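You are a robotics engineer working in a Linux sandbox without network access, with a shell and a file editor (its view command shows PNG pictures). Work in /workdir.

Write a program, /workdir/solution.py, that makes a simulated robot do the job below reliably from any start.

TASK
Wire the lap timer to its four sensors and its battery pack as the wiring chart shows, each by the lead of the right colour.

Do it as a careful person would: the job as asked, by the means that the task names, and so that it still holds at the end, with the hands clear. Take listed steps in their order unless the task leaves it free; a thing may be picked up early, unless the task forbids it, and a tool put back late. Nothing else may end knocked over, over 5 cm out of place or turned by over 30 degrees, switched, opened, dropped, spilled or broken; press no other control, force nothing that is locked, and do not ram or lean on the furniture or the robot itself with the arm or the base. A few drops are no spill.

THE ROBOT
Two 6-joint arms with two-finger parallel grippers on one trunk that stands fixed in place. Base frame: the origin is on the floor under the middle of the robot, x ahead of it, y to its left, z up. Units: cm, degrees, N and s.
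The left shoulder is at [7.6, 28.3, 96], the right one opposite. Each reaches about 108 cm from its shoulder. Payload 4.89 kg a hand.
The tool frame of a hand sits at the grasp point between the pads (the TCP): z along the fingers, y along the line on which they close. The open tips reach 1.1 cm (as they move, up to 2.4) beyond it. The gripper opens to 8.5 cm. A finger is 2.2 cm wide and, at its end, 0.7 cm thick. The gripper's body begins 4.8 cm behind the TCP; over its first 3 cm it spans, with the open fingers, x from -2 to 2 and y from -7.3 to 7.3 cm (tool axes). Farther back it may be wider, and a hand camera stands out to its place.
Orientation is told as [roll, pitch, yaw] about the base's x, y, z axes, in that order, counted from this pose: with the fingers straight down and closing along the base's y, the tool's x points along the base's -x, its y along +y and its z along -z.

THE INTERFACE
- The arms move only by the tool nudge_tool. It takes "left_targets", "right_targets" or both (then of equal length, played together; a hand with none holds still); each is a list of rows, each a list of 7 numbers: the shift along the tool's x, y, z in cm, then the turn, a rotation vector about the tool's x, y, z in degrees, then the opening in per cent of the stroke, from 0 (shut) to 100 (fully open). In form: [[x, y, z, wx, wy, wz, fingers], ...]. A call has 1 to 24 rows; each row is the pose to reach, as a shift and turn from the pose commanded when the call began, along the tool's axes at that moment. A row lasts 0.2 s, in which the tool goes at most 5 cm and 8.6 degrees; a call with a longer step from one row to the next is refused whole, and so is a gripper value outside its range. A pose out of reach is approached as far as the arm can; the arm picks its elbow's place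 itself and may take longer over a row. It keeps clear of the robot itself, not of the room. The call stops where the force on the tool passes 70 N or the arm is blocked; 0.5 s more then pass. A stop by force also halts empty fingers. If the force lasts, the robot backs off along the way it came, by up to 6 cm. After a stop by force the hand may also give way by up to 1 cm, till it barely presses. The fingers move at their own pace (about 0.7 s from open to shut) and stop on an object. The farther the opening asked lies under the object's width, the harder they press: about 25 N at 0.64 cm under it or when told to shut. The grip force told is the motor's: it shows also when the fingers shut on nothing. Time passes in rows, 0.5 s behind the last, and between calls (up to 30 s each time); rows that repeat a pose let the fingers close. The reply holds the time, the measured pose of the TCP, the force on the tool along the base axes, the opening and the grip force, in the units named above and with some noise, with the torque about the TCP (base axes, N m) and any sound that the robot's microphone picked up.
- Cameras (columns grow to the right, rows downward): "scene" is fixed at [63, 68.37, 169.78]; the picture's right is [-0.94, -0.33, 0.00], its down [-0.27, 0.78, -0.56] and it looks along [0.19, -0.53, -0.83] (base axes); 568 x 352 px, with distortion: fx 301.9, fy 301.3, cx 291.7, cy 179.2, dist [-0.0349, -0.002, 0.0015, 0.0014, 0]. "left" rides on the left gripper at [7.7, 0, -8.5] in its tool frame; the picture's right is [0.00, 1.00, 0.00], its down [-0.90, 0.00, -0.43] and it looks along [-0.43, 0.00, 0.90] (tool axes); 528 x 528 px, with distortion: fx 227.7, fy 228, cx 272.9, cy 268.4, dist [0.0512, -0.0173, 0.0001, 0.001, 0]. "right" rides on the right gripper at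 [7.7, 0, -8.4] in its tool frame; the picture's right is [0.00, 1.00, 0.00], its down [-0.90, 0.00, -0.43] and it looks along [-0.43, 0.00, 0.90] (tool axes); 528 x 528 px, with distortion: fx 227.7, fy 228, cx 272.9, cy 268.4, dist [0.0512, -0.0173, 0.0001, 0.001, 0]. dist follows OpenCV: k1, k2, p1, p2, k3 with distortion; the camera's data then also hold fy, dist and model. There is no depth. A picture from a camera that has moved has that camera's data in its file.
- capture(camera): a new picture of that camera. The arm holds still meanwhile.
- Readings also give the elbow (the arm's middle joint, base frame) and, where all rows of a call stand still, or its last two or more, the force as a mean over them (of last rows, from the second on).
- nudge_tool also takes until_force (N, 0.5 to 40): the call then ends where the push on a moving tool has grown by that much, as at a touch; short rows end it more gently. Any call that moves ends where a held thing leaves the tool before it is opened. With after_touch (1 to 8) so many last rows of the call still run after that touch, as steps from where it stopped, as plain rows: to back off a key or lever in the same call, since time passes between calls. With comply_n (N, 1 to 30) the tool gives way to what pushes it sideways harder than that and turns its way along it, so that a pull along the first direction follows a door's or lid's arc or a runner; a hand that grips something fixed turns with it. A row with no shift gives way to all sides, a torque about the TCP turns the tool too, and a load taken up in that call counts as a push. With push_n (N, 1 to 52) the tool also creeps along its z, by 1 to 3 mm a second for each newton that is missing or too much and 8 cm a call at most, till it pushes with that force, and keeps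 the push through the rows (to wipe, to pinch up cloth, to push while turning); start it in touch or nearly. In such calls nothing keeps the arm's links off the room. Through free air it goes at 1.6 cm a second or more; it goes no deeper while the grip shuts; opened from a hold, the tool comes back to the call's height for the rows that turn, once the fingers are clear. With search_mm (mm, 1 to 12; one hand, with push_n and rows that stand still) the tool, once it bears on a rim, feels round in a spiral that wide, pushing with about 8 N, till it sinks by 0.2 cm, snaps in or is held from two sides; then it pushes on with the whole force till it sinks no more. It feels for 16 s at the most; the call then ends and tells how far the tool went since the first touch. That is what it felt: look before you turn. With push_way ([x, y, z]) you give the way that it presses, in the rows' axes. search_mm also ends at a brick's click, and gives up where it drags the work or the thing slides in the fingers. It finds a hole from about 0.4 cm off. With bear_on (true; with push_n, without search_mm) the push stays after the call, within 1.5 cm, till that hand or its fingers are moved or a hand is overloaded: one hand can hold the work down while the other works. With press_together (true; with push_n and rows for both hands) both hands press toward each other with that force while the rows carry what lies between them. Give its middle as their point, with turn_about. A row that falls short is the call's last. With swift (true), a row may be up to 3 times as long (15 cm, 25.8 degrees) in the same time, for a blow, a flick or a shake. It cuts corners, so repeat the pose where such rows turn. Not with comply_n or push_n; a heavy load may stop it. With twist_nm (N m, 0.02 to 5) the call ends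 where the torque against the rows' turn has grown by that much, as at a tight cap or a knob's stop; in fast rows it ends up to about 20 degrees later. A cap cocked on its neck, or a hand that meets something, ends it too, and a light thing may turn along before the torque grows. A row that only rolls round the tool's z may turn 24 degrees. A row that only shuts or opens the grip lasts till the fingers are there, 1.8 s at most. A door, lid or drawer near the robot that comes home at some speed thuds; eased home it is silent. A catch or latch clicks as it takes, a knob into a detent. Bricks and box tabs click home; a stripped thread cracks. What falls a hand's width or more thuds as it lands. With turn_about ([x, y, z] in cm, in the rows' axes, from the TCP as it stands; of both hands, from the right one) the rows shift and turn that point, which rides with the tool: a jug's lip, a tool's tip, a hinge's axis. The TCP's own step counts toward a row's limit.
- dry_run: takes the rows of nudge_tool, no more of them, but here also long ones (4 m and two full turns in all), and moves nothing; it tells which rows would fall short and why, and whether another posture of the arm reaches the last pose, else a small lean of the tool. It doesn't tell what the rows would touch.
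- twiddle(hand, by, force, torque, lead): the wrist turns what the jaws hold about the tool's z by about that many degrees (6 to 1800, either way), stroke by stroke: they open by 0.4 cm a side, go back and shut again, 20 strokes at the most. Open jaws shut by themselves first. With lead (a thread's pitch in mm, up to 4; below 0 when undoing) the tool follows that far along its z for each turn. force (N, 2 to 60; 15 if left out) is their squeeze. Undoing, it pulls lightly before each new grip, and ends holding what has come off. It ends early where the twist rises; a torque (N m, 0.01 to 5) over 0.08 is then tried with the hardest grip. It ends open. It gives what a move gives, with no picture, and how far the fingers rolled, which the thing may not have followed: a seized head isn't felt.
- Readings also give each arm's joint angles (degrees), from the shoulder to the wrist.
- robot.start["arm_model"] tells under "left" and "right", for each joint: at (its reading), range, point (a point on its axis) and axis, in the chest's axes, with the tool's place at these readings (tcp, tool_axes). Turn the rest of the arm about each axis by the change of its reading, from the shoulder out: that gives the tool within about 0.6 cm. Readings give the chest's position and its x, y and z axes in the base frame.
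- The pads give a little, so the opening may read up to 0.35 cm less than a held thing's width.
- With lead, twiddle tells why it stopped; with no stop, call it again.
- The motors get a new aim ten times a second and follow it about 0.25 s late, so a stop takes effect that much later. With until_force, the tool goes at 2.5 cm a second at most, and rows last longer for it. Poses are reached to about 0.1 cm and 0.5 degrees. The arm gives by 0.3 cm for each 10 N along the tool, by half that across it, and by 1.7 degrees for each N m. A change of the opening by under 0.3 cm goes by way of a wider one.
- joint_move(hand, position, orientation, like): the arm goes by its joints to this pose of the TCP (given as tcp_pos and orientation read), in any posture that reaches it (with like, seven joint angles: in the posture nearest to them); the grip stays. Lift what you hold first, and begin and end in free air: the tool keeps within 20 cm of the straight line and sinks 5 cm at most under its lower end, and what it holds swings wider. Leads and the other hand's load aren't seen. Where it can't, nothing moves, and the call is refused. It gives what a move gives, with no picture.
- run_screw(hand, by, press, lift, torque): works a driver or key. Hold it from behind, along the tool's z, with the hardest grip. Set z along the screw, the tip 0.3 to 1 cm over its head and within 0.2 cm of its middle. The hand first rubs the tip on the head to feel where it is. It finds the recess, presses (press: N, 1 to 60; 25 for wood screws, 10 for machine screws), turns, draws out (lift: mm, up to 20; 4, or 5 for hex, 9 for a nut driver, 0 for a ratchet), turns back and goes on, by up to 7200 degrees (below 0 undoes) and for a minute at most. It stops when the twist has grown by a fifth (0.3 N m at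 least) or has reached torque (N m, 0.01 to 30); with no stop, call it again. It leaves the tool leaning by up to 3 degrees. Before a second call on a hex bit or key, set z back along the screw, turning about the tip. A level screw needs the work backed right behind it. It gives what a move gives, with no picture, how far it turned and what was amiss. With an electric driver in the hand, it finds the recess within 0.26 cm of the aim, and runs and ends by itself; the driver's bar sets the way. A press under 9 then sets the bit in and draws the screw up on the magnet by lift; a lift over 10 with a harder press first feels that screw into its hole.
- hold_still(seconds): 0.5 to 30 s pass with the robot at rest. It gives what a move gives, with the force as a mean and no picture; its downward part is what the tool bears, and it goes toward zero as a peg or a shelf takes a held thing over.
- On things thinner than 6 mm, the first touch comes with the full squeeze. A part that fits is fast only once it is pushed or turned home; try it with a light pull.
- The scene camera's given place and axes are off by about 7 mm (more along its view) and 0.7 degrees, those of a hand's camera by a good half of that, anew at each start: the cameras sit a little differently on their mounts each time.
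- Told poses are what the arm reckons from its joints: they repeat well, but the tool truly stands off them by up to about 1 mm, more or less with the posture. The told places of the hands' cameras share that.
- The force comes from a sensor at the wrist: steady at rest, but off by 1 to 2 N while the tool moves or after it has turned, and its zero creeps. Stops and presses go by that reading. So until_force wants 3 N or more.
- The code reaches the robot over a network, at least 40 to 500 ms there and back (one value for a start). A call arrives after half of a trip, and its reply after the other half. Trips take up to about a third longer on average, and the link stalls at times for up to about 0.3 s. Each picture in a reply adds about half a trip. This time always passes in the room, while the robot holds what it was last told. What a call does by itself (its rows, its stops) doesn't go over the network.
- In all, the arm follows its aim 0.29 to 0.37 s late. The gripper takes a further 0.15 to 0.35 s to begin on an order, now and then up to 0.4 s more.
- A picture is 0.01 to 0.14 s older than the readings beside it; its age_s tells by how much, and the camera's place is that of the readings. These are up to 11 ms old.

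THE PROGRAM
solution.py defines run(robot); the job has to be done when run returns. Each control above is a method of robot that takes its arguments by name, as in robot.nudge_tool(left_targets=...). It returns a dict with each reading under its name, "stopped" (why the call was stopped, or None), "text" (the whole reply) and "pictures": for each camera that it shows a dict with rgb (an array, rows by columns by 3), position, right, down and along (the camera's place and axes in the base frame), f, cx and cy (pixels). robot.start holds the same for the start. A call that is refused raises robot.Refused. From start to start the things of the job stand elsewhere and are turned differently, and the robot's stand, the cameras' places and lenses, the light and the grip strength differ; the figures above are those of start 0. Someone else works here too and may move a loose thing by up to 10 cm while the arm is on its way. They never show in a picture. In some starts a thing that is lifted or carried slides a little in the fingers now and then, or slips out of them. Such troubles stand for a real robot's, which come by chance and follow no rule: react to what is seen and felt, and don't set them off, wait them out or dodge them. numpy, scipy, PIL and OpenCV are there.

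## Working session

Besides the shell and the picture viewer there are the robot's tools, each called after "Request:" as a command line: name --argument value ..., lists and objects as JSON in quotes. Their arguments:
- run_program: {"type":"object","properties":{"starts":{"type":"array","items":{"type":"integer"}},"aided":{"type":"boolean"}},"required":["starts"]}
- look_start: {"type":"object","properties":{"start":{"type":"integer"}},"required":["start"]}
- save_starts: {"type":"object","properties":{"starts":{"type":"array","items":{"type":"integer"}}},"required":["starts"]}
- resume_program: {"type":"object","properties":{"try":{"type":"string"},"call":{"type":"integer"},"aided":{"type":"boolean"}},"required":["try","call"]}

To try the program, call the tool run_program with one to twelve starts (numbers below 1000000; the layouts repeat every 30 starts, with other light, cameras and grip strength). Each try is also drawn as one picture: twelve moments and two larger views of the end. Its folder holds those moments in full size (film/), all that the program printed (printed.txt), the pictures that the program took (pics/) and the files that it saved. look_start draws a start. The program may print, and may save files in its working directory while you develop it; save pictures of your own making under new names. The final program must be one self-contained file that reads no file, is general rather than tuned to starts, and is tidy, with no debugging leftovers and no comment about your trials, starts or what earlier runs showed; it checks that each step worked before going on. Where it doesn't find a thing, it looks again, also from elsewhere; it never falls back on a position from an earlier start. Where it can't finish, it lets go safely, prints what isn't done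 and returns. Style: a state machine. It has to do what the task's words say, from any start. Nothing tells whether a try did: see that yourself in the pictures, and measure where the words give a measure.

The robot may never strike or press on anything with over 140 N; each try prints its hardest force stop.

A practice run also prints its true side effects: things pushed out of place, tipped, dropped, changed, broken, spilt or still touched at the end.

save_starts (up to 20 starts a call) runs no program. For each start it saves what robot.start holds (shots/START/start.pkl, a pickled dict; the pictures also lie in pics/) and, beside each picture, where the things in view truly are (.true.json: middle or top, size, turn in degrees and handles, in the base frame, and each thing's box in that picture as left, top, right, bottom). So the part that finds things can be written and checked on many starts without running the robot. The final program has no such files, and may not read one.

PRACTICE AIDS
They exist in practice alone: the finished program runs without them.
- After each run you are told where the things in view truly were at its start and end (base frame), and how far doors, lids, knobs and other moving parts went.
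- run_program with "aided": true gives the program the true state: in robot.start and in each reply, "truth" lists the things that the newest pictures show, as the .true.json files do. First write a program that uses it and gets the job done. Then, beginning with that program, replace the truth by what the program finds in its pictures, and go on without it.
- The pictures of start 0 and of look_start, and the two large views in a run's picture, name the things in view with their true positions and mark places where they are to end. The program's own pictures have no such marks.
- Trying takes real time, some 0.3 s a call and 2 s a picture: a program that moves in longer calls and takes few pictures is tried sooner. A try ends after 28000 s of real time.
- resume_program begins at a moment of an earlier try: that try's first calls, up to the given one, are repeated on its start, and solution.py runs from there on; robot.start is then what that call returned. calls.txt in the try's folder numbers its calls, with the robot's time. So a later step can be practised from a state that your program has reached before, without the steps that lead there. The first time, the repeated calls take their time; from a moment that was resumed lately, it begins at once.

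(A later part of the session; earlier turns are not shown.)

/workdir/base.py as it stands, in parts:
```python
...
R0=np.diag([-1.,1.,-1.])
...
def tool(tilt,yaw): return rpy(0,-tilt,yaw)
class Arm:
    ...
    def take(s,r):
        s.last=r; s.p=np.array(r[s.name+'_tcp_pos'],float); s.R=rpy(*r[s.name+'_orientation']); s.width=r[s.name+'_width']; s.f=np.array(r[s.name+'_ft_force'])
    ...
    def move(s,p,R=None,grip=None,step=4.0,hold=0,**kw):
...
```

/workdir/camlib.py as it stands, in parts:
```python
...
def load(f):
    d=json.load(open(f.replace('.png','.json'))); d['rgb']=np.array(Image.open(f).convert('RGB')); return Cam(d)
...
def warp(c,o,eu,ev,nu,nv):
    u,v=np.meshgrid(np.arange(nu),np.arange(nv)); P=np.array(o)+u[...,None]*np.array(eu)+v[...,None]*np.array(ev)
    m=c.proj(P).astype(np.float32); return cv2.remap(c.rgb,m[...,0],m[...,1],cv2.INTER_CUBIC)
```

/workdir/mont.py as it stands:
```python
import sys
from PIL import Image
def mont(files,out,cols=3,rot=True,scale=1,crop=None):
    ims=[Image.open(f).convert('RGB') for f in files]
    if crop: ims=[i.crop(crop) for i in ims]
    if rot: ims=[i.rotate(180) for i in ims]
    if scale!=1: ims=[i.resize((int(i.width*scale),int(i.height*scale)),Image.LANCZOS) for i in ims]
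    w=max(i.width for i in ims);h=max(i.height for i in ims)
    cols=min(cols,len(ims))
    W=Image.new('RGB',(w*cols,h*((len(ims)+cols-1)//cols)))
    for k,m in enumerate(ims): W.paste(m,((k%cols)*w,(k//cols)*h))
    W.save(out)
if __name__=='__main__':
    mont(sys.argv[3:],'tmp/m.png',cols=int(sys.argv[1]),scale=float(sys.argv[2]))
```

```bash
cd /workdir; ls runs/005_start0/pics/*.png | tail -n +4; python3 mont.py 3 1 $(ls runs/005_start0/pics/*.png | tail -n +4 | grep -v scene)
```

```text
runs/005_start0/pics/005_left.png
runs/005_start0/pics/009_left.png
runs/005_start0/pics/013_left.png
runs/005_start0/pics/015_left.png
runs/005_start0/pics/019_left.png
runs/005_start0/pics/021_left.png
runs/005_start0/pics/023_left.png
runs/005_start0/pics/026_left.png
runs/005_start0/pics/027_scene.png
runs/005_start0/pics/029_right.png
```

View /workdir/tmp/m.png

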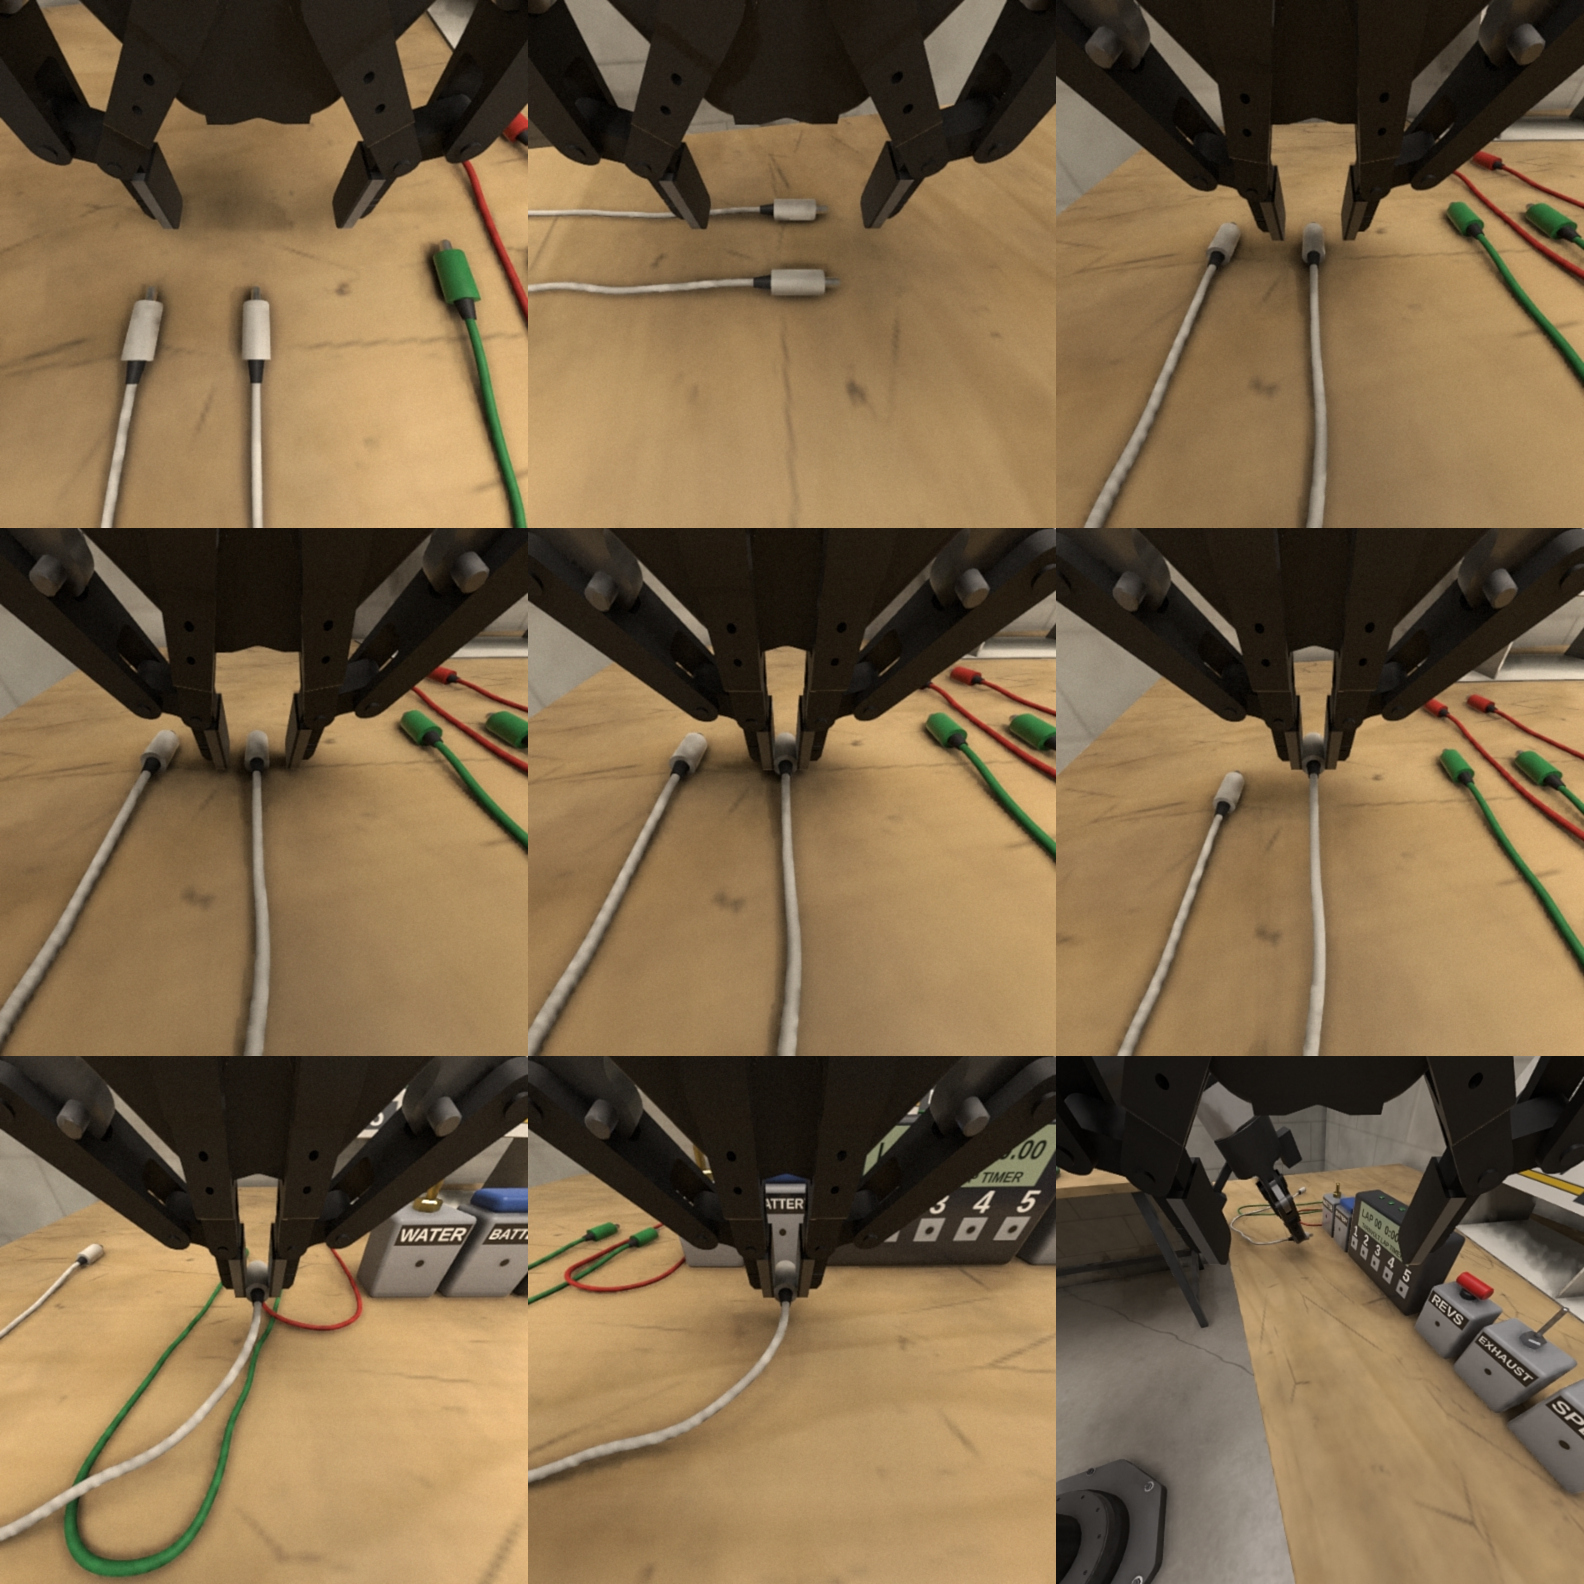

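```bash
cd /workdir; python3 - <<'E'
from camlib import *
P='/workdir/runs/005_start0/pics/'
c=np.array([89.1,49.5,74.7]); y=np.radians(-12); a=np.array([np.cos(y),np.sin(y),0]); b=np.array([np.sin(y),-np.cos(y),0])
ims=[]
for n in ('005','009','013'):
    C=load(P+n+'_left.png'); im=warp(C,c-4*a-1.5*b,a*.01,b*.01,800,300).copy()
    for k in range(9): cv2.line(im,(k*100,0),(k*100,30),(255,0,0),1)
    cv2.line(im,(0,150),(30,150),(255,0,0),1)
    ims.append(im)
Image.fromarray(np.vstack(ims)).save('tmp/a.png')
E
cat runs/005_start0/calls.txt | tail -5
cat base.py > solution.py; cat >> solution.py <<'E'
def plugs(r,name): return [t for t in r['truth'] if t['name']==name+' plug']
def run(robot):
    L=Arm(robot,'left'); L.grip=0
    def cap(a,name=None):
        r=robot.capture(camera=name or a.name); print('   ',[(t['centre'],t['yaw'],t['tilt']) for t in plugs(r,'white')]); return r
    T=tool(25,0)
    L.move([77.5,16.3,79.1],T,hold=2); cap(L)
    r=L.move([81,16.3,79.1],T,step=0.25,until_force=3); cap(L)
    print(r['text'].splitlines()[-1])
    way=T.T@np.array([1,0,0.])
    r=robot.nudge_tool(left_targets=[[0,0,0,0,0,0,0]]*3,push_n=12,search_mm=4,push_way=[float(x) for x in way]); L.take(r)
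    print([l for l in r['text'].splitlines() if not l.startswith('right')]); cap(L)
    r=L.move(L.p+[0.1,0,0],hold=2); cap(L)
    r=L.move(L.p,grip=30,hold=3); cap(L)
    r=L.move(L.p+[-1,0,4],hold=1); cap(L)
    r=L.move(L.p+[2,0,0],tool(5,0),grip=100); cap(L)
E
```

```text
20 31.7 s nudge_tool
21 32.0 s capture
22 32.5 s capture
23 35.9 s nudge_tool
24 36.2 s capture
```

View /workdir/tmp/a.png

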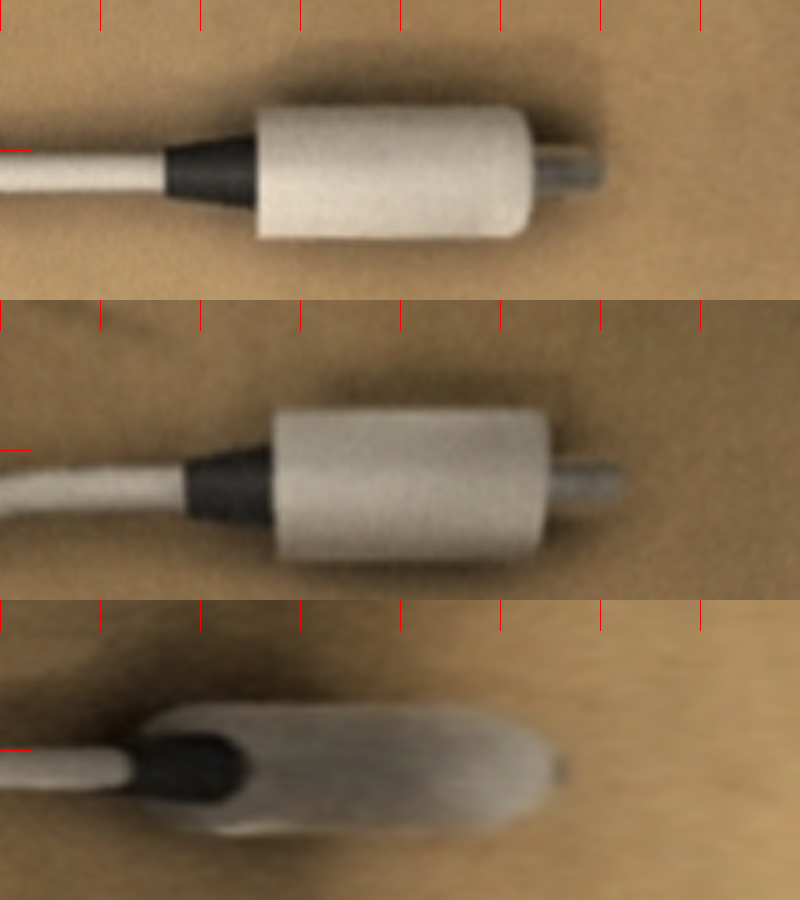

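Request:
resume_program --try "runs/005_start0" --call 21 --aided true

```text
start 0: the program ran to its end; ended at 65 s after 14 calls; force stops 0; side effects: none; picture: runs/006_start0/film.png
truly, at the start (base frame, cm): blue lead middle [89.0, -51.1, 74.3]; blue plug middle [99.0, -41.3, 74.7], turned -58.0 degrees; blue plug middle [102.1, -46.2, 74.7], turned -58.0 degrees; red lead middle [87.3, 30.5, 74.3]; red plug middle [100.9, 32.1, 74.7], turned -93.0 degrees; red plug middle [100.6, 26.3, 74.7], turned -93.0 degrees; white lead middle [76.3, 55.2, 74.3]; white plug middle [90.3, 55.2, 74.7], turned -102.0 degrees; white plug middle [89.1, 49.5, 74.7], turned -102.0 degrees; green lead middle [75.7, 38.9, 74.3]; green plug middle [89.7, 37.9, 74.7], turned -106.0 degrees; green plug middle [88.1, 32.3, 74.7], turned -106.0 degrees; yellow lead middle [96.8, -25.3, 74.3]; yellow plug middle [110.5, -28.4, 74.7], turned -115.0 degrees; yellow plug middle [108.1, -33.7, 74.7], turned -115.0 degrees
truly, at the end (base frame, cm): blue lead middle [89.0, -51.1, 74.3]; blue plug middle [99.0, -41.3, 74.7], turned -58.0 degrees; blue plug middle [102.1, -46.2, 74.7], turned -58.0 degrees; red lead middle [87.3, 30.5, 74.3]; red plug middle [100.9, 32.1, 74.7], turned -93.0 degrees; red plug middle [100.6, 26.3, 74.7], turned -93.0 degrees; white lead middle [72.3, 33.2, 74.4]; white plug middle [85.3, 48.8, 74.7], turned -46.0 degrees; white plug middle [79.0, 15.0, 74.7], turned -138.0 degrees; green lead middle [75.7, 38.9, 74.3]; green plug middle [89.7, 37.9, 74.7], turned -106.0 degrees; green plug middle [88.1, 32.3, 74.7], turned -106.0 degrees; yellow lead middle [96.8, -25.3, 74.3]; yellow plug middle [110.5, -28.4, 74.7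], turned -115.0 degrees; yellow plug middle [108.1, -33.7, 74.7], turned -115.0 degrees; wiring chart middle [116.2, 1.4, 92.3], turned -102.0 degrees
move left [77.5 16.3 79.1] -> [77.51 16.31 79.04] [-0.1, -24.9, -0.4] w 1.41 f [-0.3  0.1  0.5] stop None pics [] t 34.0 wall 3.9
    [([85.1, 49.0, 74.7], -45.0, 90), ([78.7, 16.3, 77.0], -91.0, 90)]
move left [81.  16.3 79.1] -> [78.44 16.31 79.07] [-0.1, -24.9, -0.4] w 1.41 f [ 0.1  0.  -0.7] stop stopped in row 6 (left hand): the force on the tool changed by as much as was asked; the commanded pose now lies on the row's line, as far along as the tool got pics [] t 36.6 wall 4.5
    [([85.1, 49.0, 74.7], -45.0, 90), ([79.6, 16.3, 77.0], -90.0, 90)]
stopped in row 6 (left hand): the force on the tool changed by as much as was asked; the commanded pose now lies on the row's line, as far along as the tool got
['time: 54.7', 'left_tcp_pos: [78.74, 16.29, 79.0]', 'left_orientation: [0.0, -24.5, -0.2]', 'left_ft_force: [-8.8, 0.4, 2.3]', 'left_mean force: [-7.54, 0.62, -0.54]', 'left_ft_torque: [-0.05, 0.2, -0.03]', 'left_width: 1.32', 'left_gripper_force: 24.7', 'left_joint angles: [10.8, 45.9, 0.0, 91.0, 161.0, 94.3, 9.7]', 'left_elbow: [35.9, 35.6, 125.59]', "left joints allow a turn about the tool's z of: [180.0, -160.0]", 'the left tool went since the first touch: [0.16, 0.0, 0.06]', 'chest position: [-0.03, 0.01, 96.01]', 'chest axes: [[1.0, 0.0, 0.0003], [0.0, 1.0, 0.0], [-0.0003, 0.0, 1.0]]']
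    [([85.0, 49.1, 74.7], -46.0, 90), ([79.8, 16.3, 76.8], -87.0, 84)]
move left [78.84 16.29 79.  ] -> [78.72 16.23 78.96] [1.4, -24.6, -0.8] w 1.32 f [-9.9  0.9  2.3] stop None pics [] t 56.8 wall 3.1
    [([85.0, 49.1, 74.7], -46.0, 90), ([79.8, 16.3, 76.8], -87.0, 84)]
move left [78.72 16.23 78.96] -> [78.69 16.23 78.97] [1.4, -24.5, -0.8] w 2.61 f [0.5 0.1 0. ] stop None pics [] t 59.9 wall 3.9
    [([85.3, 48.8, 74.7], -46.0, 90), ([79.0, 15.0, 74.7], -138.0, 90)]
move left [77.69 16.23 82.97] -> [78.02 16.34 82.82] [1.6, -25.0, -0.9] w 2.61 f [ 0.3  0.  -0.4] stop None pics [] t 62.0 wall 1.4
    [([85.3, 48.8, 74.7], -46.0, 90), ([79.0, 15.0, 74.7], -138.0, 90)]
move left [80.02 16.34 82.82] -> [80.06 16.31 82.85] [-0.1, -4.8, 0.2] w 8.52 f [0.2 1.4 0.4] stop None pics [] t 64.1 wall 1.5
    [([85.3, 48.8, 74.7], -46.0, 90), ([79.0, 15.0, 74.7], -138.0, 90)]
```

```bash
cd /workdir; python3 - <<'E'
import glob
from mont import mont
f=sorted(glob.glob('runs/006_start0/pics/*_left.png')); print(f)
mont(f[-7:-1],'tmp/m.png',cols=3,scale=3,crop=(190,240,350,400))
E
```

```text
['runs/006_start0/pics/027_left.png', 'runs/006_start0/pics/029_left.png', 'runs/006_start0/pics/031_left.png', 'runs/006_start0/pics/035_left.png', 'runs/006_start0/pics/037_left.png', 'runs/006_start0/pics/040_left.png', 'runs/006_start0/pics/042_left.png', 'runs/006_start0/pics/044_left.png']
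```

View /workdir/tmp/m.png

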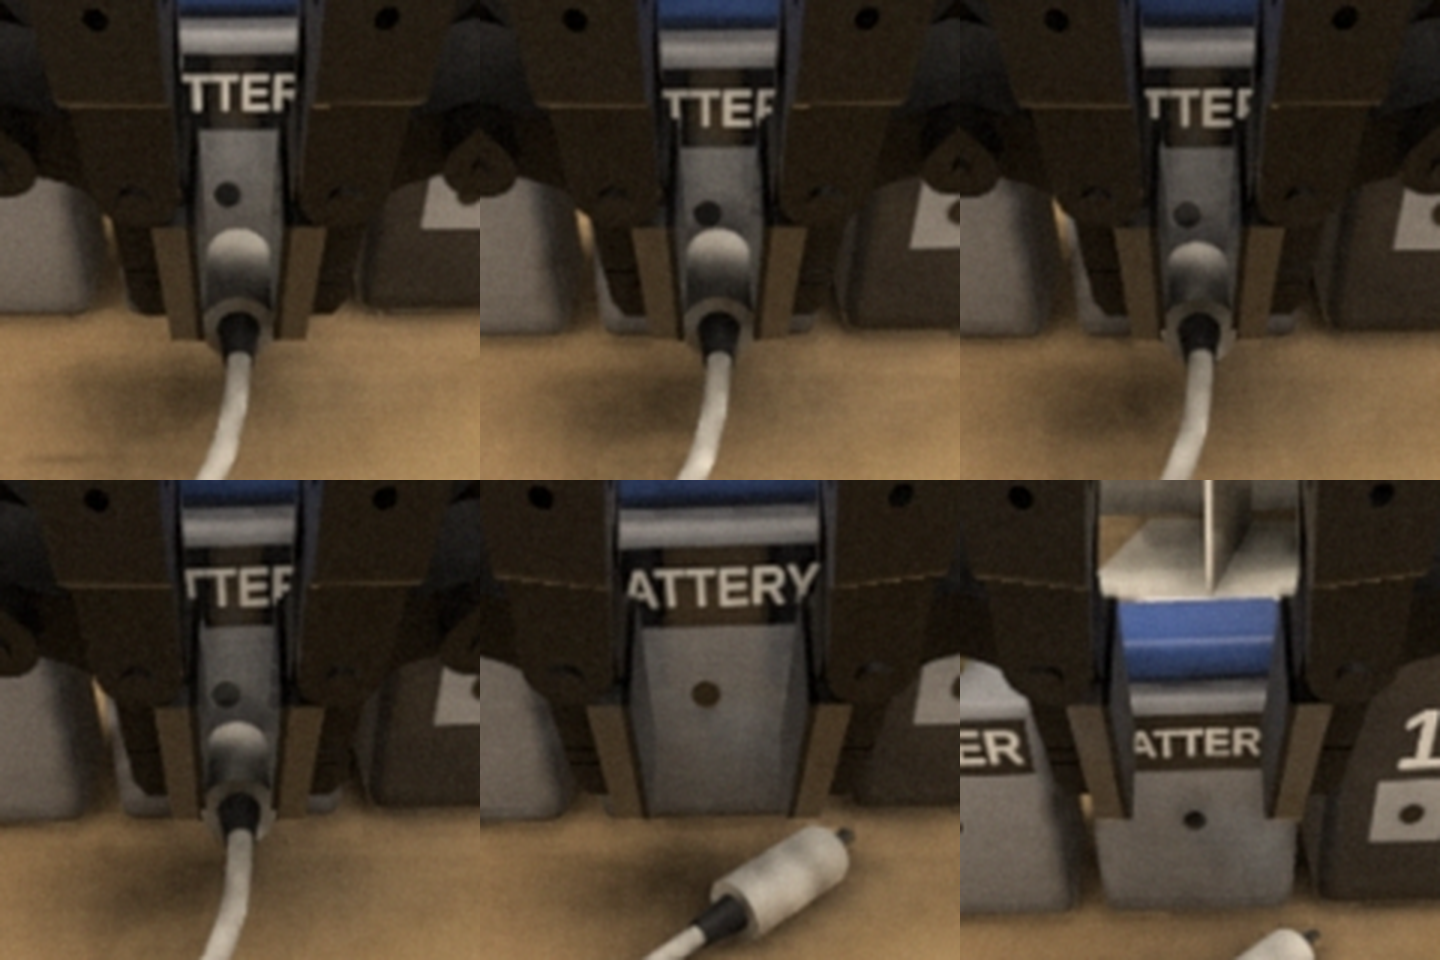

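```bash
cd /workdir; cat base.py > solution.py; cat >> solution.py <<'E'
def plugs(r,name): return [t for t in r['truth'] if t['name']==name+' plug']
def run(robot):
    L=Arm(robot,'left'); L.grip=0
    def cap(a,name=None):
        r=robot.capture(camera=name or a.name); print('   ',[(t['centre'],t['yaw'],t['tilt']) for t in plugs(r,'white')][1:]); return r
    T=tool(25,0)
    L.move([77.8,16.45,79.6],T,hold=2); cap(L)
    for k in range(11):
        d=L.R.T@np.array([0.2,0,0])
        r=robot.nudge_tool(left_targets=[[*map(float,d),0,0,0,0]]*3); L.take(r)
        print(L.p,r['left_orientation'],r.get('left_mean force'),[l for l in r['text'].splitlines() if not l.startswith(('right','left','chest','time'))])
        if k%2==0: cap(L)
        if L.f[0]<-16: break
    cap(L)
    r=L.move(L.p,grip=30,hold=3); cap(L)
    r=L.move(L.p+[-1,0,4],hold=1); cap(L)
E
```

```text
(no output)
```

Request:
resume_program --try "runs/005_start0" --call 21 --aided true

```text
start 0: the program ran to its end; ended at 61 s after 24 calls; force stops 0; side effects: none; picture: runs/007_start0/film.png
truly, at the start (base frame, cm): blue lead middle [89.0, -51.1, 74.3]; blue plug middle [99.0, -41.3, 74.7], turned -58.0 degrees; blue plug middle [102.1, -46.2, 74.7], turned -58.0 degrees; red lead middle [87.3, 30.5, 74.3]; red plug middle [100.9, 32.1, 74.7], turned -93.0 degrees; red plug middle [100.6, 26.3, 74.7], turned -93.0 degrees; white lead middle [76.3, 55.2, 74.3]; white plug middle [90.3, 55.2, 74.7], turned -102.0 degrees; white plug middle [89.1, 49.5, 74.7], turned -102.0 degrees; green lead middle [75.7, 38.9, 74.3]; green plug middle [89.7, 37.9, 74.7], turned -106.0 degrees; green plug middle [88.1, 32.3, 74.7], turned -106.0 degrees; yellow lead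 middle [96.8, -25.3, 74.3]; yellow plug middle [110.5, -28.4, 74.7], turned -115.0 degrees; yellow plug middle [108.1, -33.7, 74.7], turned -115.0 degrees
truly, at the end (base frame, cm): blue lead middle [89.0, -51.1, 74.3]; blue plug middle [99.0, -41.3, 74.7], turned -58.0 degrees; blue plug middle [102.1, -46.2, 74.7], turned -58.0 degrees; red lead middle [87.3, 30.5, 74.3]; red plug middle [100.9, 32.1, 74.7], turned -93.0 degrees; red plug middle [100.6, 26.3, 74.7], turned -93.0 degrees; white lead middle [72.4, 31.9, 75.0]; white plug middle [85.0, 49.1, 74.7], turned -45.0 degrees; white plug middle [80.6, 16.5, 77.6], turned -90.0 degrees; green lead middle [75.7, 38.9, 74.3]; green plug middle [89.7, 37.9, 74.7], turned -106.0 degrees; green plug middle [88.1, 32.3, 74.7], turned -106.0 degrees; yellow lead middle [96.8, -25.3, 74.3]; yellow plug middle [110.5, -28.4, 74.7], turned -115.0 degrees; yellow plug middle [108.1, -33.7, 74.7], turned -115.0 degrees; wiring chart middle [116.2, 1.4, 92.3], turned -102.0 degrees
move left [77.8  16.45 79.6 ] -> [77.76 16.52 79.53] [-0.1, -24.8, -0.4] w 1.41 f [-0.2  0.1  0.4] stop None pics [] t 34.0 wall 3.2
    [([78.9, 16.5, 77.5], -91.0, 90)]
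[77.96 16.47 79.54] [-0.1, -24.8, -0.4] [-0.37, -0.15, 0.13] []
    [([79.2, 16.5, 77.5], -91.0, 90)]
[78.22 16.45 79.54] [-0.1, -24.8, -0.4] [-0.28, -0.11, 0.08] []
[78.38 16.53 79.56] [-0.1, -24.8, -0.4] [-0.71, -0.26, 0.43] []
    [([79.6, 16.5, 77.5], -90.0, 90)]
[78.52 16.48 79.57] [0.0, -24.8, -0.3] [-1.86, 1.72, 1.28] []
[78.65 16.49 79.58] [0.0, -24.7, -0.3] [-4.07, 1.57, 1.26] []
    [([79.8, 16.5, 77.5], -90.0, 92)]
[78.81 16.5  79.58] [0.0, -24.6, -0.3] [-6.48, 1.57, 1.65] []
[78.93 16.5  79.58] [0.3, -24.5, -0.4] [-9.32, 1.42, 1.74] []
    [([80.1, 16.5, 77.5], -90.0, 91)]
[79.01 16.48 79.58] [0.4, -24.4, -0.4] [-12.37, 2.7, 1.89] []
[79.31 16.47 79.57] [0.3, -24.5, -0.4] [-9.72, 2.43, 1.18] ['heard: snap']
    [([80.5, 16.5, 77.5], -90.0, 92)]
[79.4  16.49 79.59] [0.3, -24.4, -0.5] [-10.97, 1.37, 1.81] []
[79.42 16.48 79.6 ] [0.4, -24.1, -0.4] [-16.29, 3.16, 2.66] []
    [([80.6, 16.5, 77.6], -90.0, 91)]
    [([80.6, 16.5, 77.6], -90.0, 91)]
move left [79.42 16.48 79.6 ] -> [79.42 16.49 79.6 ] [0.4, -24.0, -0.4] w 2.55 f [-0.2  0.1  0.7] stop None pics [] t 58.3 wall 2.9
    [([80.6, 16.5, 77.6], -90.0, 91)]
move left [78.42 16.49 83.6 ] -> [78.88 16.5  83.55] [0.0, -24.7, -0.3] w 2.55 f [-0.3  0.4  0.2] stop None pics [] t 60.4 wall 1.4
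    [([80.6, 16.5, 77.6], -90.0, 91)]
```

```bash
cd /workdir
cat base.py > solution.py; cat >> solution.py <<'E'
def plugs(r,name): return [t for t in r['truth'] if t['name']==name+' plug']
def run(robot):
    L=Arm(robot,'left'); L.grip=0; R=Arm(robot,'right')
    def cap(a,name=None):
        r=robot.capture(camera=name or a.name); print('   ',[(t['centre'],t['yaw'],t['tilt']) for t in plugs(r,'white')][1:]); return r
    T=tool(25,0)
    def step(dx,n,**kw):
        d=L.R.T@np.array([dx,0,0])
        r=robot.nudge_tool(left_targets=[[*map(float,d*(k+1)/n),0,0,0,0] for k in range(n)],**kw); L.take(r)
        print('  step',L.p,L.f,L.width,(r['stopped'] or '')[:20],[l for l in r['text'].splitlines() if not l.startswith(('right','left','chest','time','stopped'))]); return r
    for dy,dz in ((0,0),(0.12,0),(0,-0.15),(0,0.15),(-0.22,0),(0,0.25),(0,-0.25)):
        print('OFFSET',dy,dz)
        for _ in range(2): L.move([77.8,16.52+dy,79.62+dz],T,hold=1)
        r=step(2.6,16,until_force=17); cap(L)
        if (dy,dz)==(0,0):
            for k in range(9): step(-0.2,2)
        else: step(-2,8)
    L.move([72,8,84],tool(0,0))
    R.move([70,-14,84],tool(50,90)); cap(R)
    L.move([72,8,84],tool(0,90)); cap(R)
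E
```

```text
(no output)
```

Request:
resume_program --try "runs/005_start0" --call 21 --aided true

```text
start 0: the program ran to its end; ended at 121 s after 48 calls; force stops 0; side effects: wj white lead b is still touched; picture: runs/008_start0/film.png
truly, at the start (base frame, cm): blue lead middle [89.0, -51.1, 74.3]; blue plug middle [99.0, -41.3, 74.7], turned -58.0 degrees; blue plug middle [102.1, -46.2, 74.7], turned -58.0 degrees; red lead middle [87.3, 30.5, 74.3]; red plug middle [100.9, 32.1, 74.7], turned -93.0 degrees; red plug middle [100.6, 26.3, 74.7], turned -93.0 degrees; white lead middle [76.3, 55.2, 74.3]; white plug middle [90.3, 55.2, 74.7], turned -102.0 degrees; white plug middle [89.1, 49.5, 74.7], turned -102.0 degrees; green lead middle [75.7, 38.9, 74.3]; green plug middle [89.7, 37.9, 74.7], turned -106.0 degrees; green plug middle [88.1, 32.3, 74.7], turned -106.0 degrees; yellow lead middle [96.8, -25.3, 74.3]; yellow plug middle [110.5, -28.4, 74.7], turned -115.0 degrees; yellow plug middle [108.1, -33.7, 74.7], turned -115.0 degrees
truly, at the end (base frame, cm): blue lead middle [89.0, -51.1, 74.3]; blue plug middle [99.0, -41.3, 74.7], turned -58.0 degrees; blue plug middle [102.1, -46.2, 74.7], turned -58.0 degrees; red lead middle [87.3, 30.5, 74.3]; red plug middle [100.9, 32.1, 74.7], turned -93.0 degrees; red plug middle [100.6, 26.3, 74.7], turned -93.0 degrees; white lead middle [70.6, 20.0, 76.5]; white plug middle [80.0, 41.8, 74.7], turned -30.0 degrees; white plug middle [72.1, 7.9, 81.6], turned 9.0 degrees; green lead middle [75.7, 38.7, 74.3]; green plug middle [89.7, 37.8, 74.7], turned -103.0 degrees; green plug middle [88.1, 32.3, 74.7], turned -106.0 degrees; yellow lead middle [96.8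, -25.3, 74.3]; wiring chart middle [116.2, 1.4, 92.3], turned -102.0 degrees
ics [] t 64.5 wall 2.1
  step [79.59 16.46 79.57] [-0.6  0.8 -0.9] 1.41 stopped in row 16 (l ['heard: snap']
    [([80.6, 16.5, 77.6], -89.0, 91)]
  step [77.7  16.5  79.51] [ 0.8  0.4 -0.3] 1.35  ['heard: pop']
OFFSET 0 0.15
move left [77.8  16.52 79.77] -> [77.69 16.49 79.84] [0.2, -25.1, -0.3] w 1.41 f [ 0.6  0.5 -0.8] stop None pics [] t 73.0 wall 2.5
move left [77.8  16.52 79.77] -> [77.88 16.57 79.73] [0.0, -24.7, 0.2] w 1.41 f [ 0.1  0.4 -0.6] stop None pics [] t 74.4 wall 1.9
  step [79.66 16.5  79.69] [-1.5  0.  -1.3] 1.32 stopped in row 16 (l ['heard: snap']
    [([80.6, 16.5, 77.6], -90.0, 90)]
  step [77.71 16.52 79.71] [-0.3  0.2  0.1] 1.32  ['heard: pop']
OFFSET -0.22 0
move left [77.8  16.3  79.62] -> [77.78 16.31 79.63] [0.1, -25.2, 0.0] w 1.32 f [0.3 0.4 0.7] stop None pics [] t 83.0 wall 1.6
move left [77.8  16.3  79.62] -> [77.8  16.33 79.64] [-0.1, -24.8, 0.1] w 1.32 f [-0.4  0.5  0.2] stop None pics [] t 84.4 wall 1.6
  step [79.64 16.48 79.65] [-2.   1.9 -0.8] 1.32 stopped in row 16 (l ['heard: snap']
    [([80.6, 16.5, 77.6], -89.0, 91)]
  step [77.69 16.33 79.63] [ 0.8 -0.8 -0.4] 1.32  ['heard: pop']
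OFFSET 0 0.25
move left [77.8  16.52 79.87] -> [77.75 16.49 79.83] [-0.3, -25.4, 0.0] w 1.32 f [ 0.3 -0.1 -0.2] stop None pics [] t 93.1 wall 2.6
move left [77.8  16.52 79.87] -> [77.85 16.49 79.83] [0.1, -24.7, 0.4] w 1.32 f [ 0.  -0.5 -0.2] stop None pics [] t 94.4 wall 1.8
  step [79.68 16.48 79.75] [-0.9 -0.1 -1.1] 1.29 stopped in row 16 (l ['heard: snap']
    [([80.6, 16.5, 77.6], -89.0, 89)]
  step [77.74 16.5  79.8 ] [0.8 0.4 0.4] 1.29  ['heard: pop']
OFFSET 0 -0.25
move left [77.8  16.52 79.37] -> [77.75 16.53 79.37] [0.1, -25.2, -0.2] w 1.29 f [ 0.5 -0.5  0.2] stop None pics [] t 103.1 wall 2.1
move left [77.8  16.52 79.37] -> [77.81 16.54 79.37] [0.0, -24.8, 0.2] w 1.29 f [ 0.4 -0.2  0.5] stop None pics [] t 104.5 wall 1.9
  step [78.8  16.53 79.54] [-1.5  0.   1.4] 1.29 stopped in row 11 (l []
    [([79.7, 16.5, 77.4], -89.0, 89)]
  step [76.85 16.58 79.46] [ 0.1  0.3 -0.3] 1.29  []
move left [72  8 84] -> [71.85  7.96 83.99] [0.4, -0.2, -0.2] w 1.29 f [ 0.4  2.6 -0.2] stop None pics [] t 112.5 wall 4.8
move right [ 70 -14  84] -> [ 70.01 -13.92  84.05] [-0.1, -50.2, 90.1] w 8.52 f [ 5.5 -0.1  2.2] stop None pics [] t 116.4 wall 4.2
    [([71.9, 8.0, 81.7], -81.0, 65)]
move left [72  8 84] -> [72.09  7.95 83.92] [-0.2, -0.1, 90.0] w 1.32 f [-2.1  4.2  3.9] stop None pics [] t 120.5 wall 8.5
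    [([72.1, 7.9, 81.6], 9.0, 65)]
```

```bash
cd /workdir; head -24 runs/008_start0/printed.txt | cut -c1-150; python3 mont.py 2 1.6 $(ls runs/008_start0/pics/*right.png | tail -2)
```

```text
OFFSET 0 0
move left [77.8  16.52 79.62] -> [77.73 16.61 79.55] [0.0, -24.8, -0.4] w 1.41 f [-0.2  0.   0.6] stop None pics [] t 33.8 wall 4.1
move left [77.8  16.52 79.62] -> [77.88 16.45 79.67] [0.0, -24.9, 0.1] w 1.41 f [-0.6  0.1  0.1] stop None pics [] t 35.1 wall 2.8
  step [79.51 16.46 79.59] [ 2.2  0.6 -0.6] 1.41 stopped in row 15 (l ['heard: snap']
    [([80.6, 16.5, 77.6], -89.0, 91)]
  step [79.48 16.49 79.58] [ 6.7 -1.5 -2.6] 1.41  []
  step [79.39 16.49 79.6 ] [ 9.2  0.  -1.4] 1.41  []
  step [79.16 16.5  79.6 ] [ 9.1  0.5 -1.2] 1.41  []
  step [78.65 16.48 79.62] [ 0.9  1.1 -1.1] 1.41  ['heard: pop']
  step [78.48 16.41 79.65] [ 0.3 -0.1  0.2] 1.41  []
  step [78.24 16.39 79.66] [0.1 0.6 0. ] 1.41  []
  step [78.12 16.47 79.64] [ 0.4 -0.2  0.1] 1.41  []
  step [77.85 16.5  79.62] [0.4 0.2 0.2] 1.41  []
  step [77.65 16.43 79.61] [0.4 0.1 0.4] 1.41  []
OFFSET 0.12 0
move left [77.8  16.64 79.62] -> [77.77 16.69 79.6 ] [0.0, -25.0, 0.2] w 1.41 f [0.2 0.1 0.3] stop None pics [] t 53.3 wall 2.0
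move left [77.8  16.64 79.62] -> [77.81 16.61 79.7 ] [0.0, -25.0, -0.3] w 1.41 f [0.5 0.2 0. ] stop None pics [] t 54.6 wall 1.8
  step [79.6  16.54 79.59] [ 0.9 -3.1 -0.8] 1.41 stopped in row 16 (l ['heard: snap']
    [([80.6, 16.5, 77.6], -90.0, 91)]
  step [77.6  16.61 79.64] [-0.2  0.1  0.2] 1.41  ['heard: pop']
OFFSET 0 -0.15
move left [77.8  16.52 79.47] -> [77.72 16.55 79.4 ] [0.2, -24.9, -0.3] w 1.41 f [-0.6 -0.1  0.4] stop None pics [] t 63.1 wall 2.3
move left [77.8  16.52 79.47] -> [77.88 16.49 79.52] [-0.3, -25.1, 0.4] w 1.41 f [-0.4 -0.5  0.1] stop None pics [] t 64.5 wall 2.1
  step [79.59 16.46 79.57] [-0.6  0.8 -0.9] 1.41 stopped in row 16 (l ['heard: snap']
```

View /workdir/tmp/m.png

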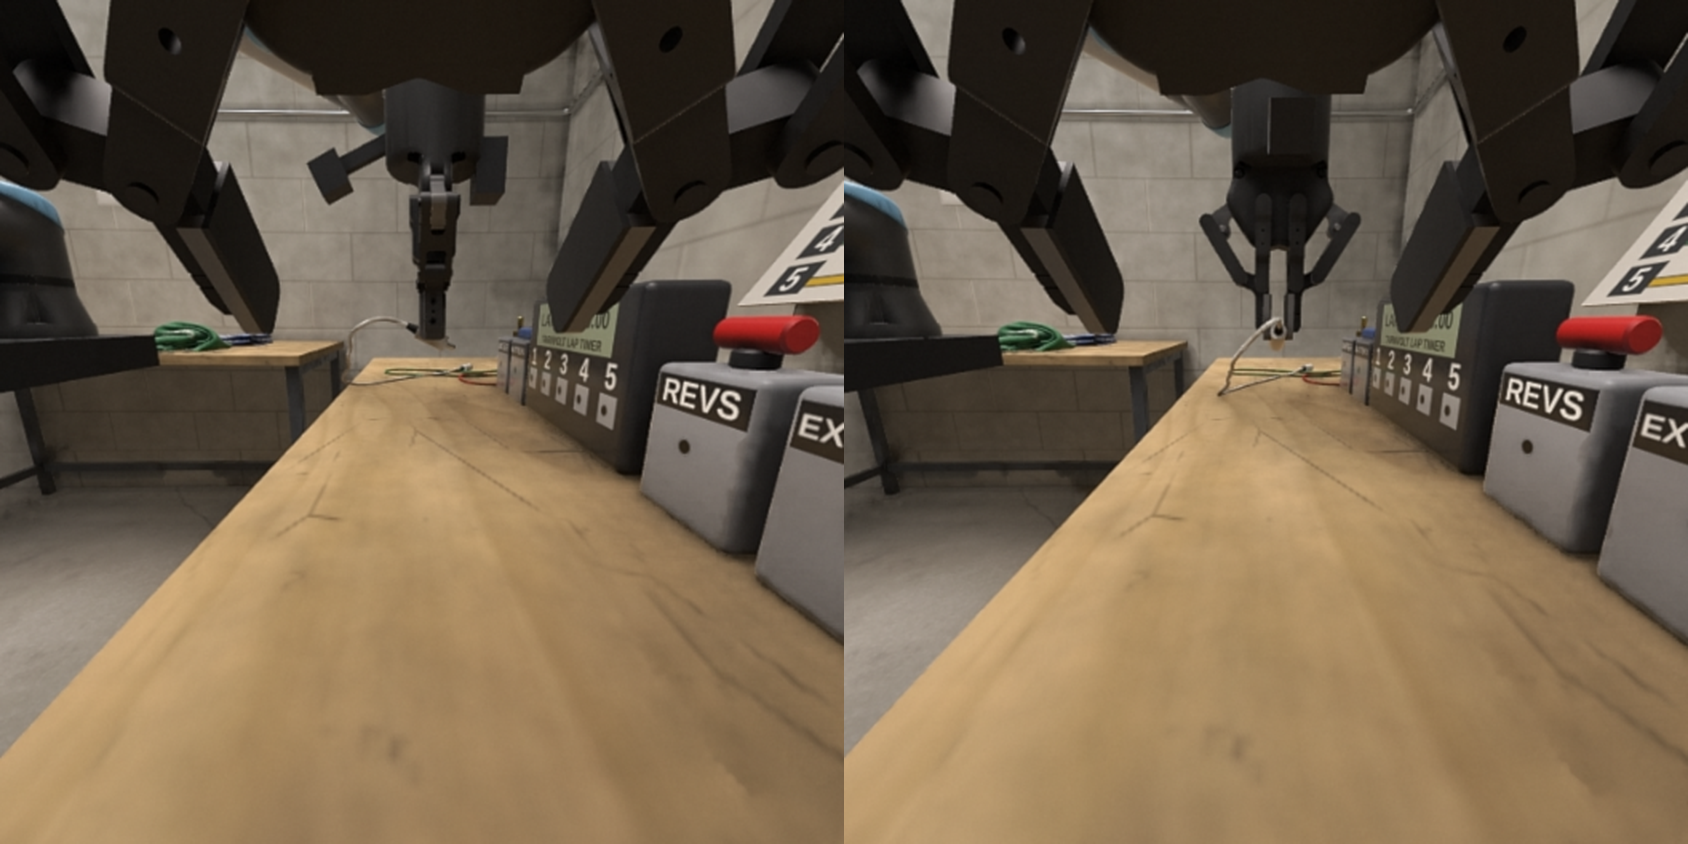

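```bash
cd /workdir; python3 - <<'E'
from camlib import *
import glob,pickle
f=sorted(glob.glob('runs/008_start0/pics/*right.png'))[-2:]
ims=[]
for n,t in zip(f,([71.85,7.96,83.99],[72.09,7.95,83.92])):
    C=load(n); im=warp(C,np.array(t)+[-12,0,16],[.03,0,0],[0,0,-.03],800,700)
    im=(255*(im/255.)**0.6).astype(np.uint8)
    for k in range(-12,13,2):
        x=int((k+12)/.03); cv2.line(im,(x,0),(x,700),(255,0,0) if k else (0,255,0),1); cv2.putText(im,str(k),(x+2,690),0,.45,(0,0,255),1)
    for k in range(-4,16,2):
        y=int((16-k)/.03); cv2.line(im,(0,y),(800,y),(255,0,0) if k else (0,255,0),1); cv2.putText(im,str(k),(2,y-2),0,.45,(0,0,255),1)
    ims.append(im)
Image.fromarray(np.hstack(ims)).save('tmp/a.png')
R0=np.diag([-1.,1,-1])
for i in range(0,30,3):
    d=pickle.load(open(f'shots/{i}/start.pkl','rb'))
    for a in ('left',):
        p=d['pictures'][a]; print(i,np.round(R0.T@(p['position']-d[a+'_tcp_pos']),2),np.round(R0.T@p['along'],3),p['f'],p['cx'],p['cy'],p['rgb'].shape,p['dist'],d[a+'_tcp_pos'],d['right_tcp_pos'])
E
```

```text
0 [ 7.74 -0.06 -8.47] [-0.431  0.001  0.902] 227.7 272.9 268.4 (528, 528, 3) [ 0.0512 -0.0173  0.0001  0.001   0.    ] [63.67, 35.38, 109.88] [54.68, -12.25, 111.02]
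3 [ 7.69 -0.07 -8.47] [-0.429  0.002  0.903] 227.7 272.9 268.4 (528, 528, 3) [ 0.0512 -0.0173  0.0001  0.001   0.    ] [50.47, 24.39, 111.68] [54.76, -11.98, 106.64]
6 [ 7.56  0.05 -8.48] [-0.43  -0.001  0.903] 227.7 272.9 268.4 (528, 528, 3) [ 0.0512 -0.0173  0.0001  0.001   0.    ] [38.38, 61.42, 111.6] [52.34, -20.08, 111.41]
9 [ 7.61  0.1  -8.48] [-0.432  0.     0.902] 227.7 272.9 268.4 (528, 528, 3) [ 0.0512 -0.0173  0.0001  0.001   0.    ] [53.71, 32.23, 106.99] [65.06, -17.71, 105.04]
12 [ 7.58  0.04 -8.49] [-0.43   0.002  0.903] 227.7 272.9 268.4 (528, 528, 3) [ 0.0512 -0.0173  0.0001  0.001   0.    ] [64.57, 39.17, 105.54] [68.35, -29.41, 104.76]
15 [ 7.63 -0.11 -8.48] [-0.43  -0.001  0.903] 227.7 272.9 268.4 (528, 528, 3) [ 0.0512 -0.0173  0.0001  0.001   0.    ] [58.51, 26.9, 109.3] [52.87, -18.71, 108.35]
18 [ 7.64  0.09 -8.51] [-0.43  -0.003  0.902] 227.7 272.9 268.4 (528, 528, 3) [ 0.0512 -0.0173  0.0001  0.001   0.    ] [58.58, 27.05, 110.55] [51.5, -22.05, 107.29]
21 [ 7.6  -0.01 -8.49] [-0.43   0.001  0.903] 227.7 272.9 268.4 (528, 528, 3) [ 0.0512 -0.0173  0.0001  0.001   0.    ] [58.39, 26.88, 109.71] [40.44, -59.65, 103.99]
24 [ 7.78  0.09 -8.49] [-0.43  -0.002  0.903] 227.7 272.9 268.4 (528, 528, 3) [ 0.0512 -0.0173  0.0001  0.001   0.    ] [69.03, 35.1, 103.55] [53.06, -18.02, 109.05]
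27 [ 7.62 -0.01 -8.51] [-0.429 -0.     0.903] 227.7 272.9 268.4 (528, 528, 3) [ 0.0512 -0.0173  0.0001  0.001   0.    ] [62.56, 29.18, 113.39] [59.86, -27.96, 110.4]
```

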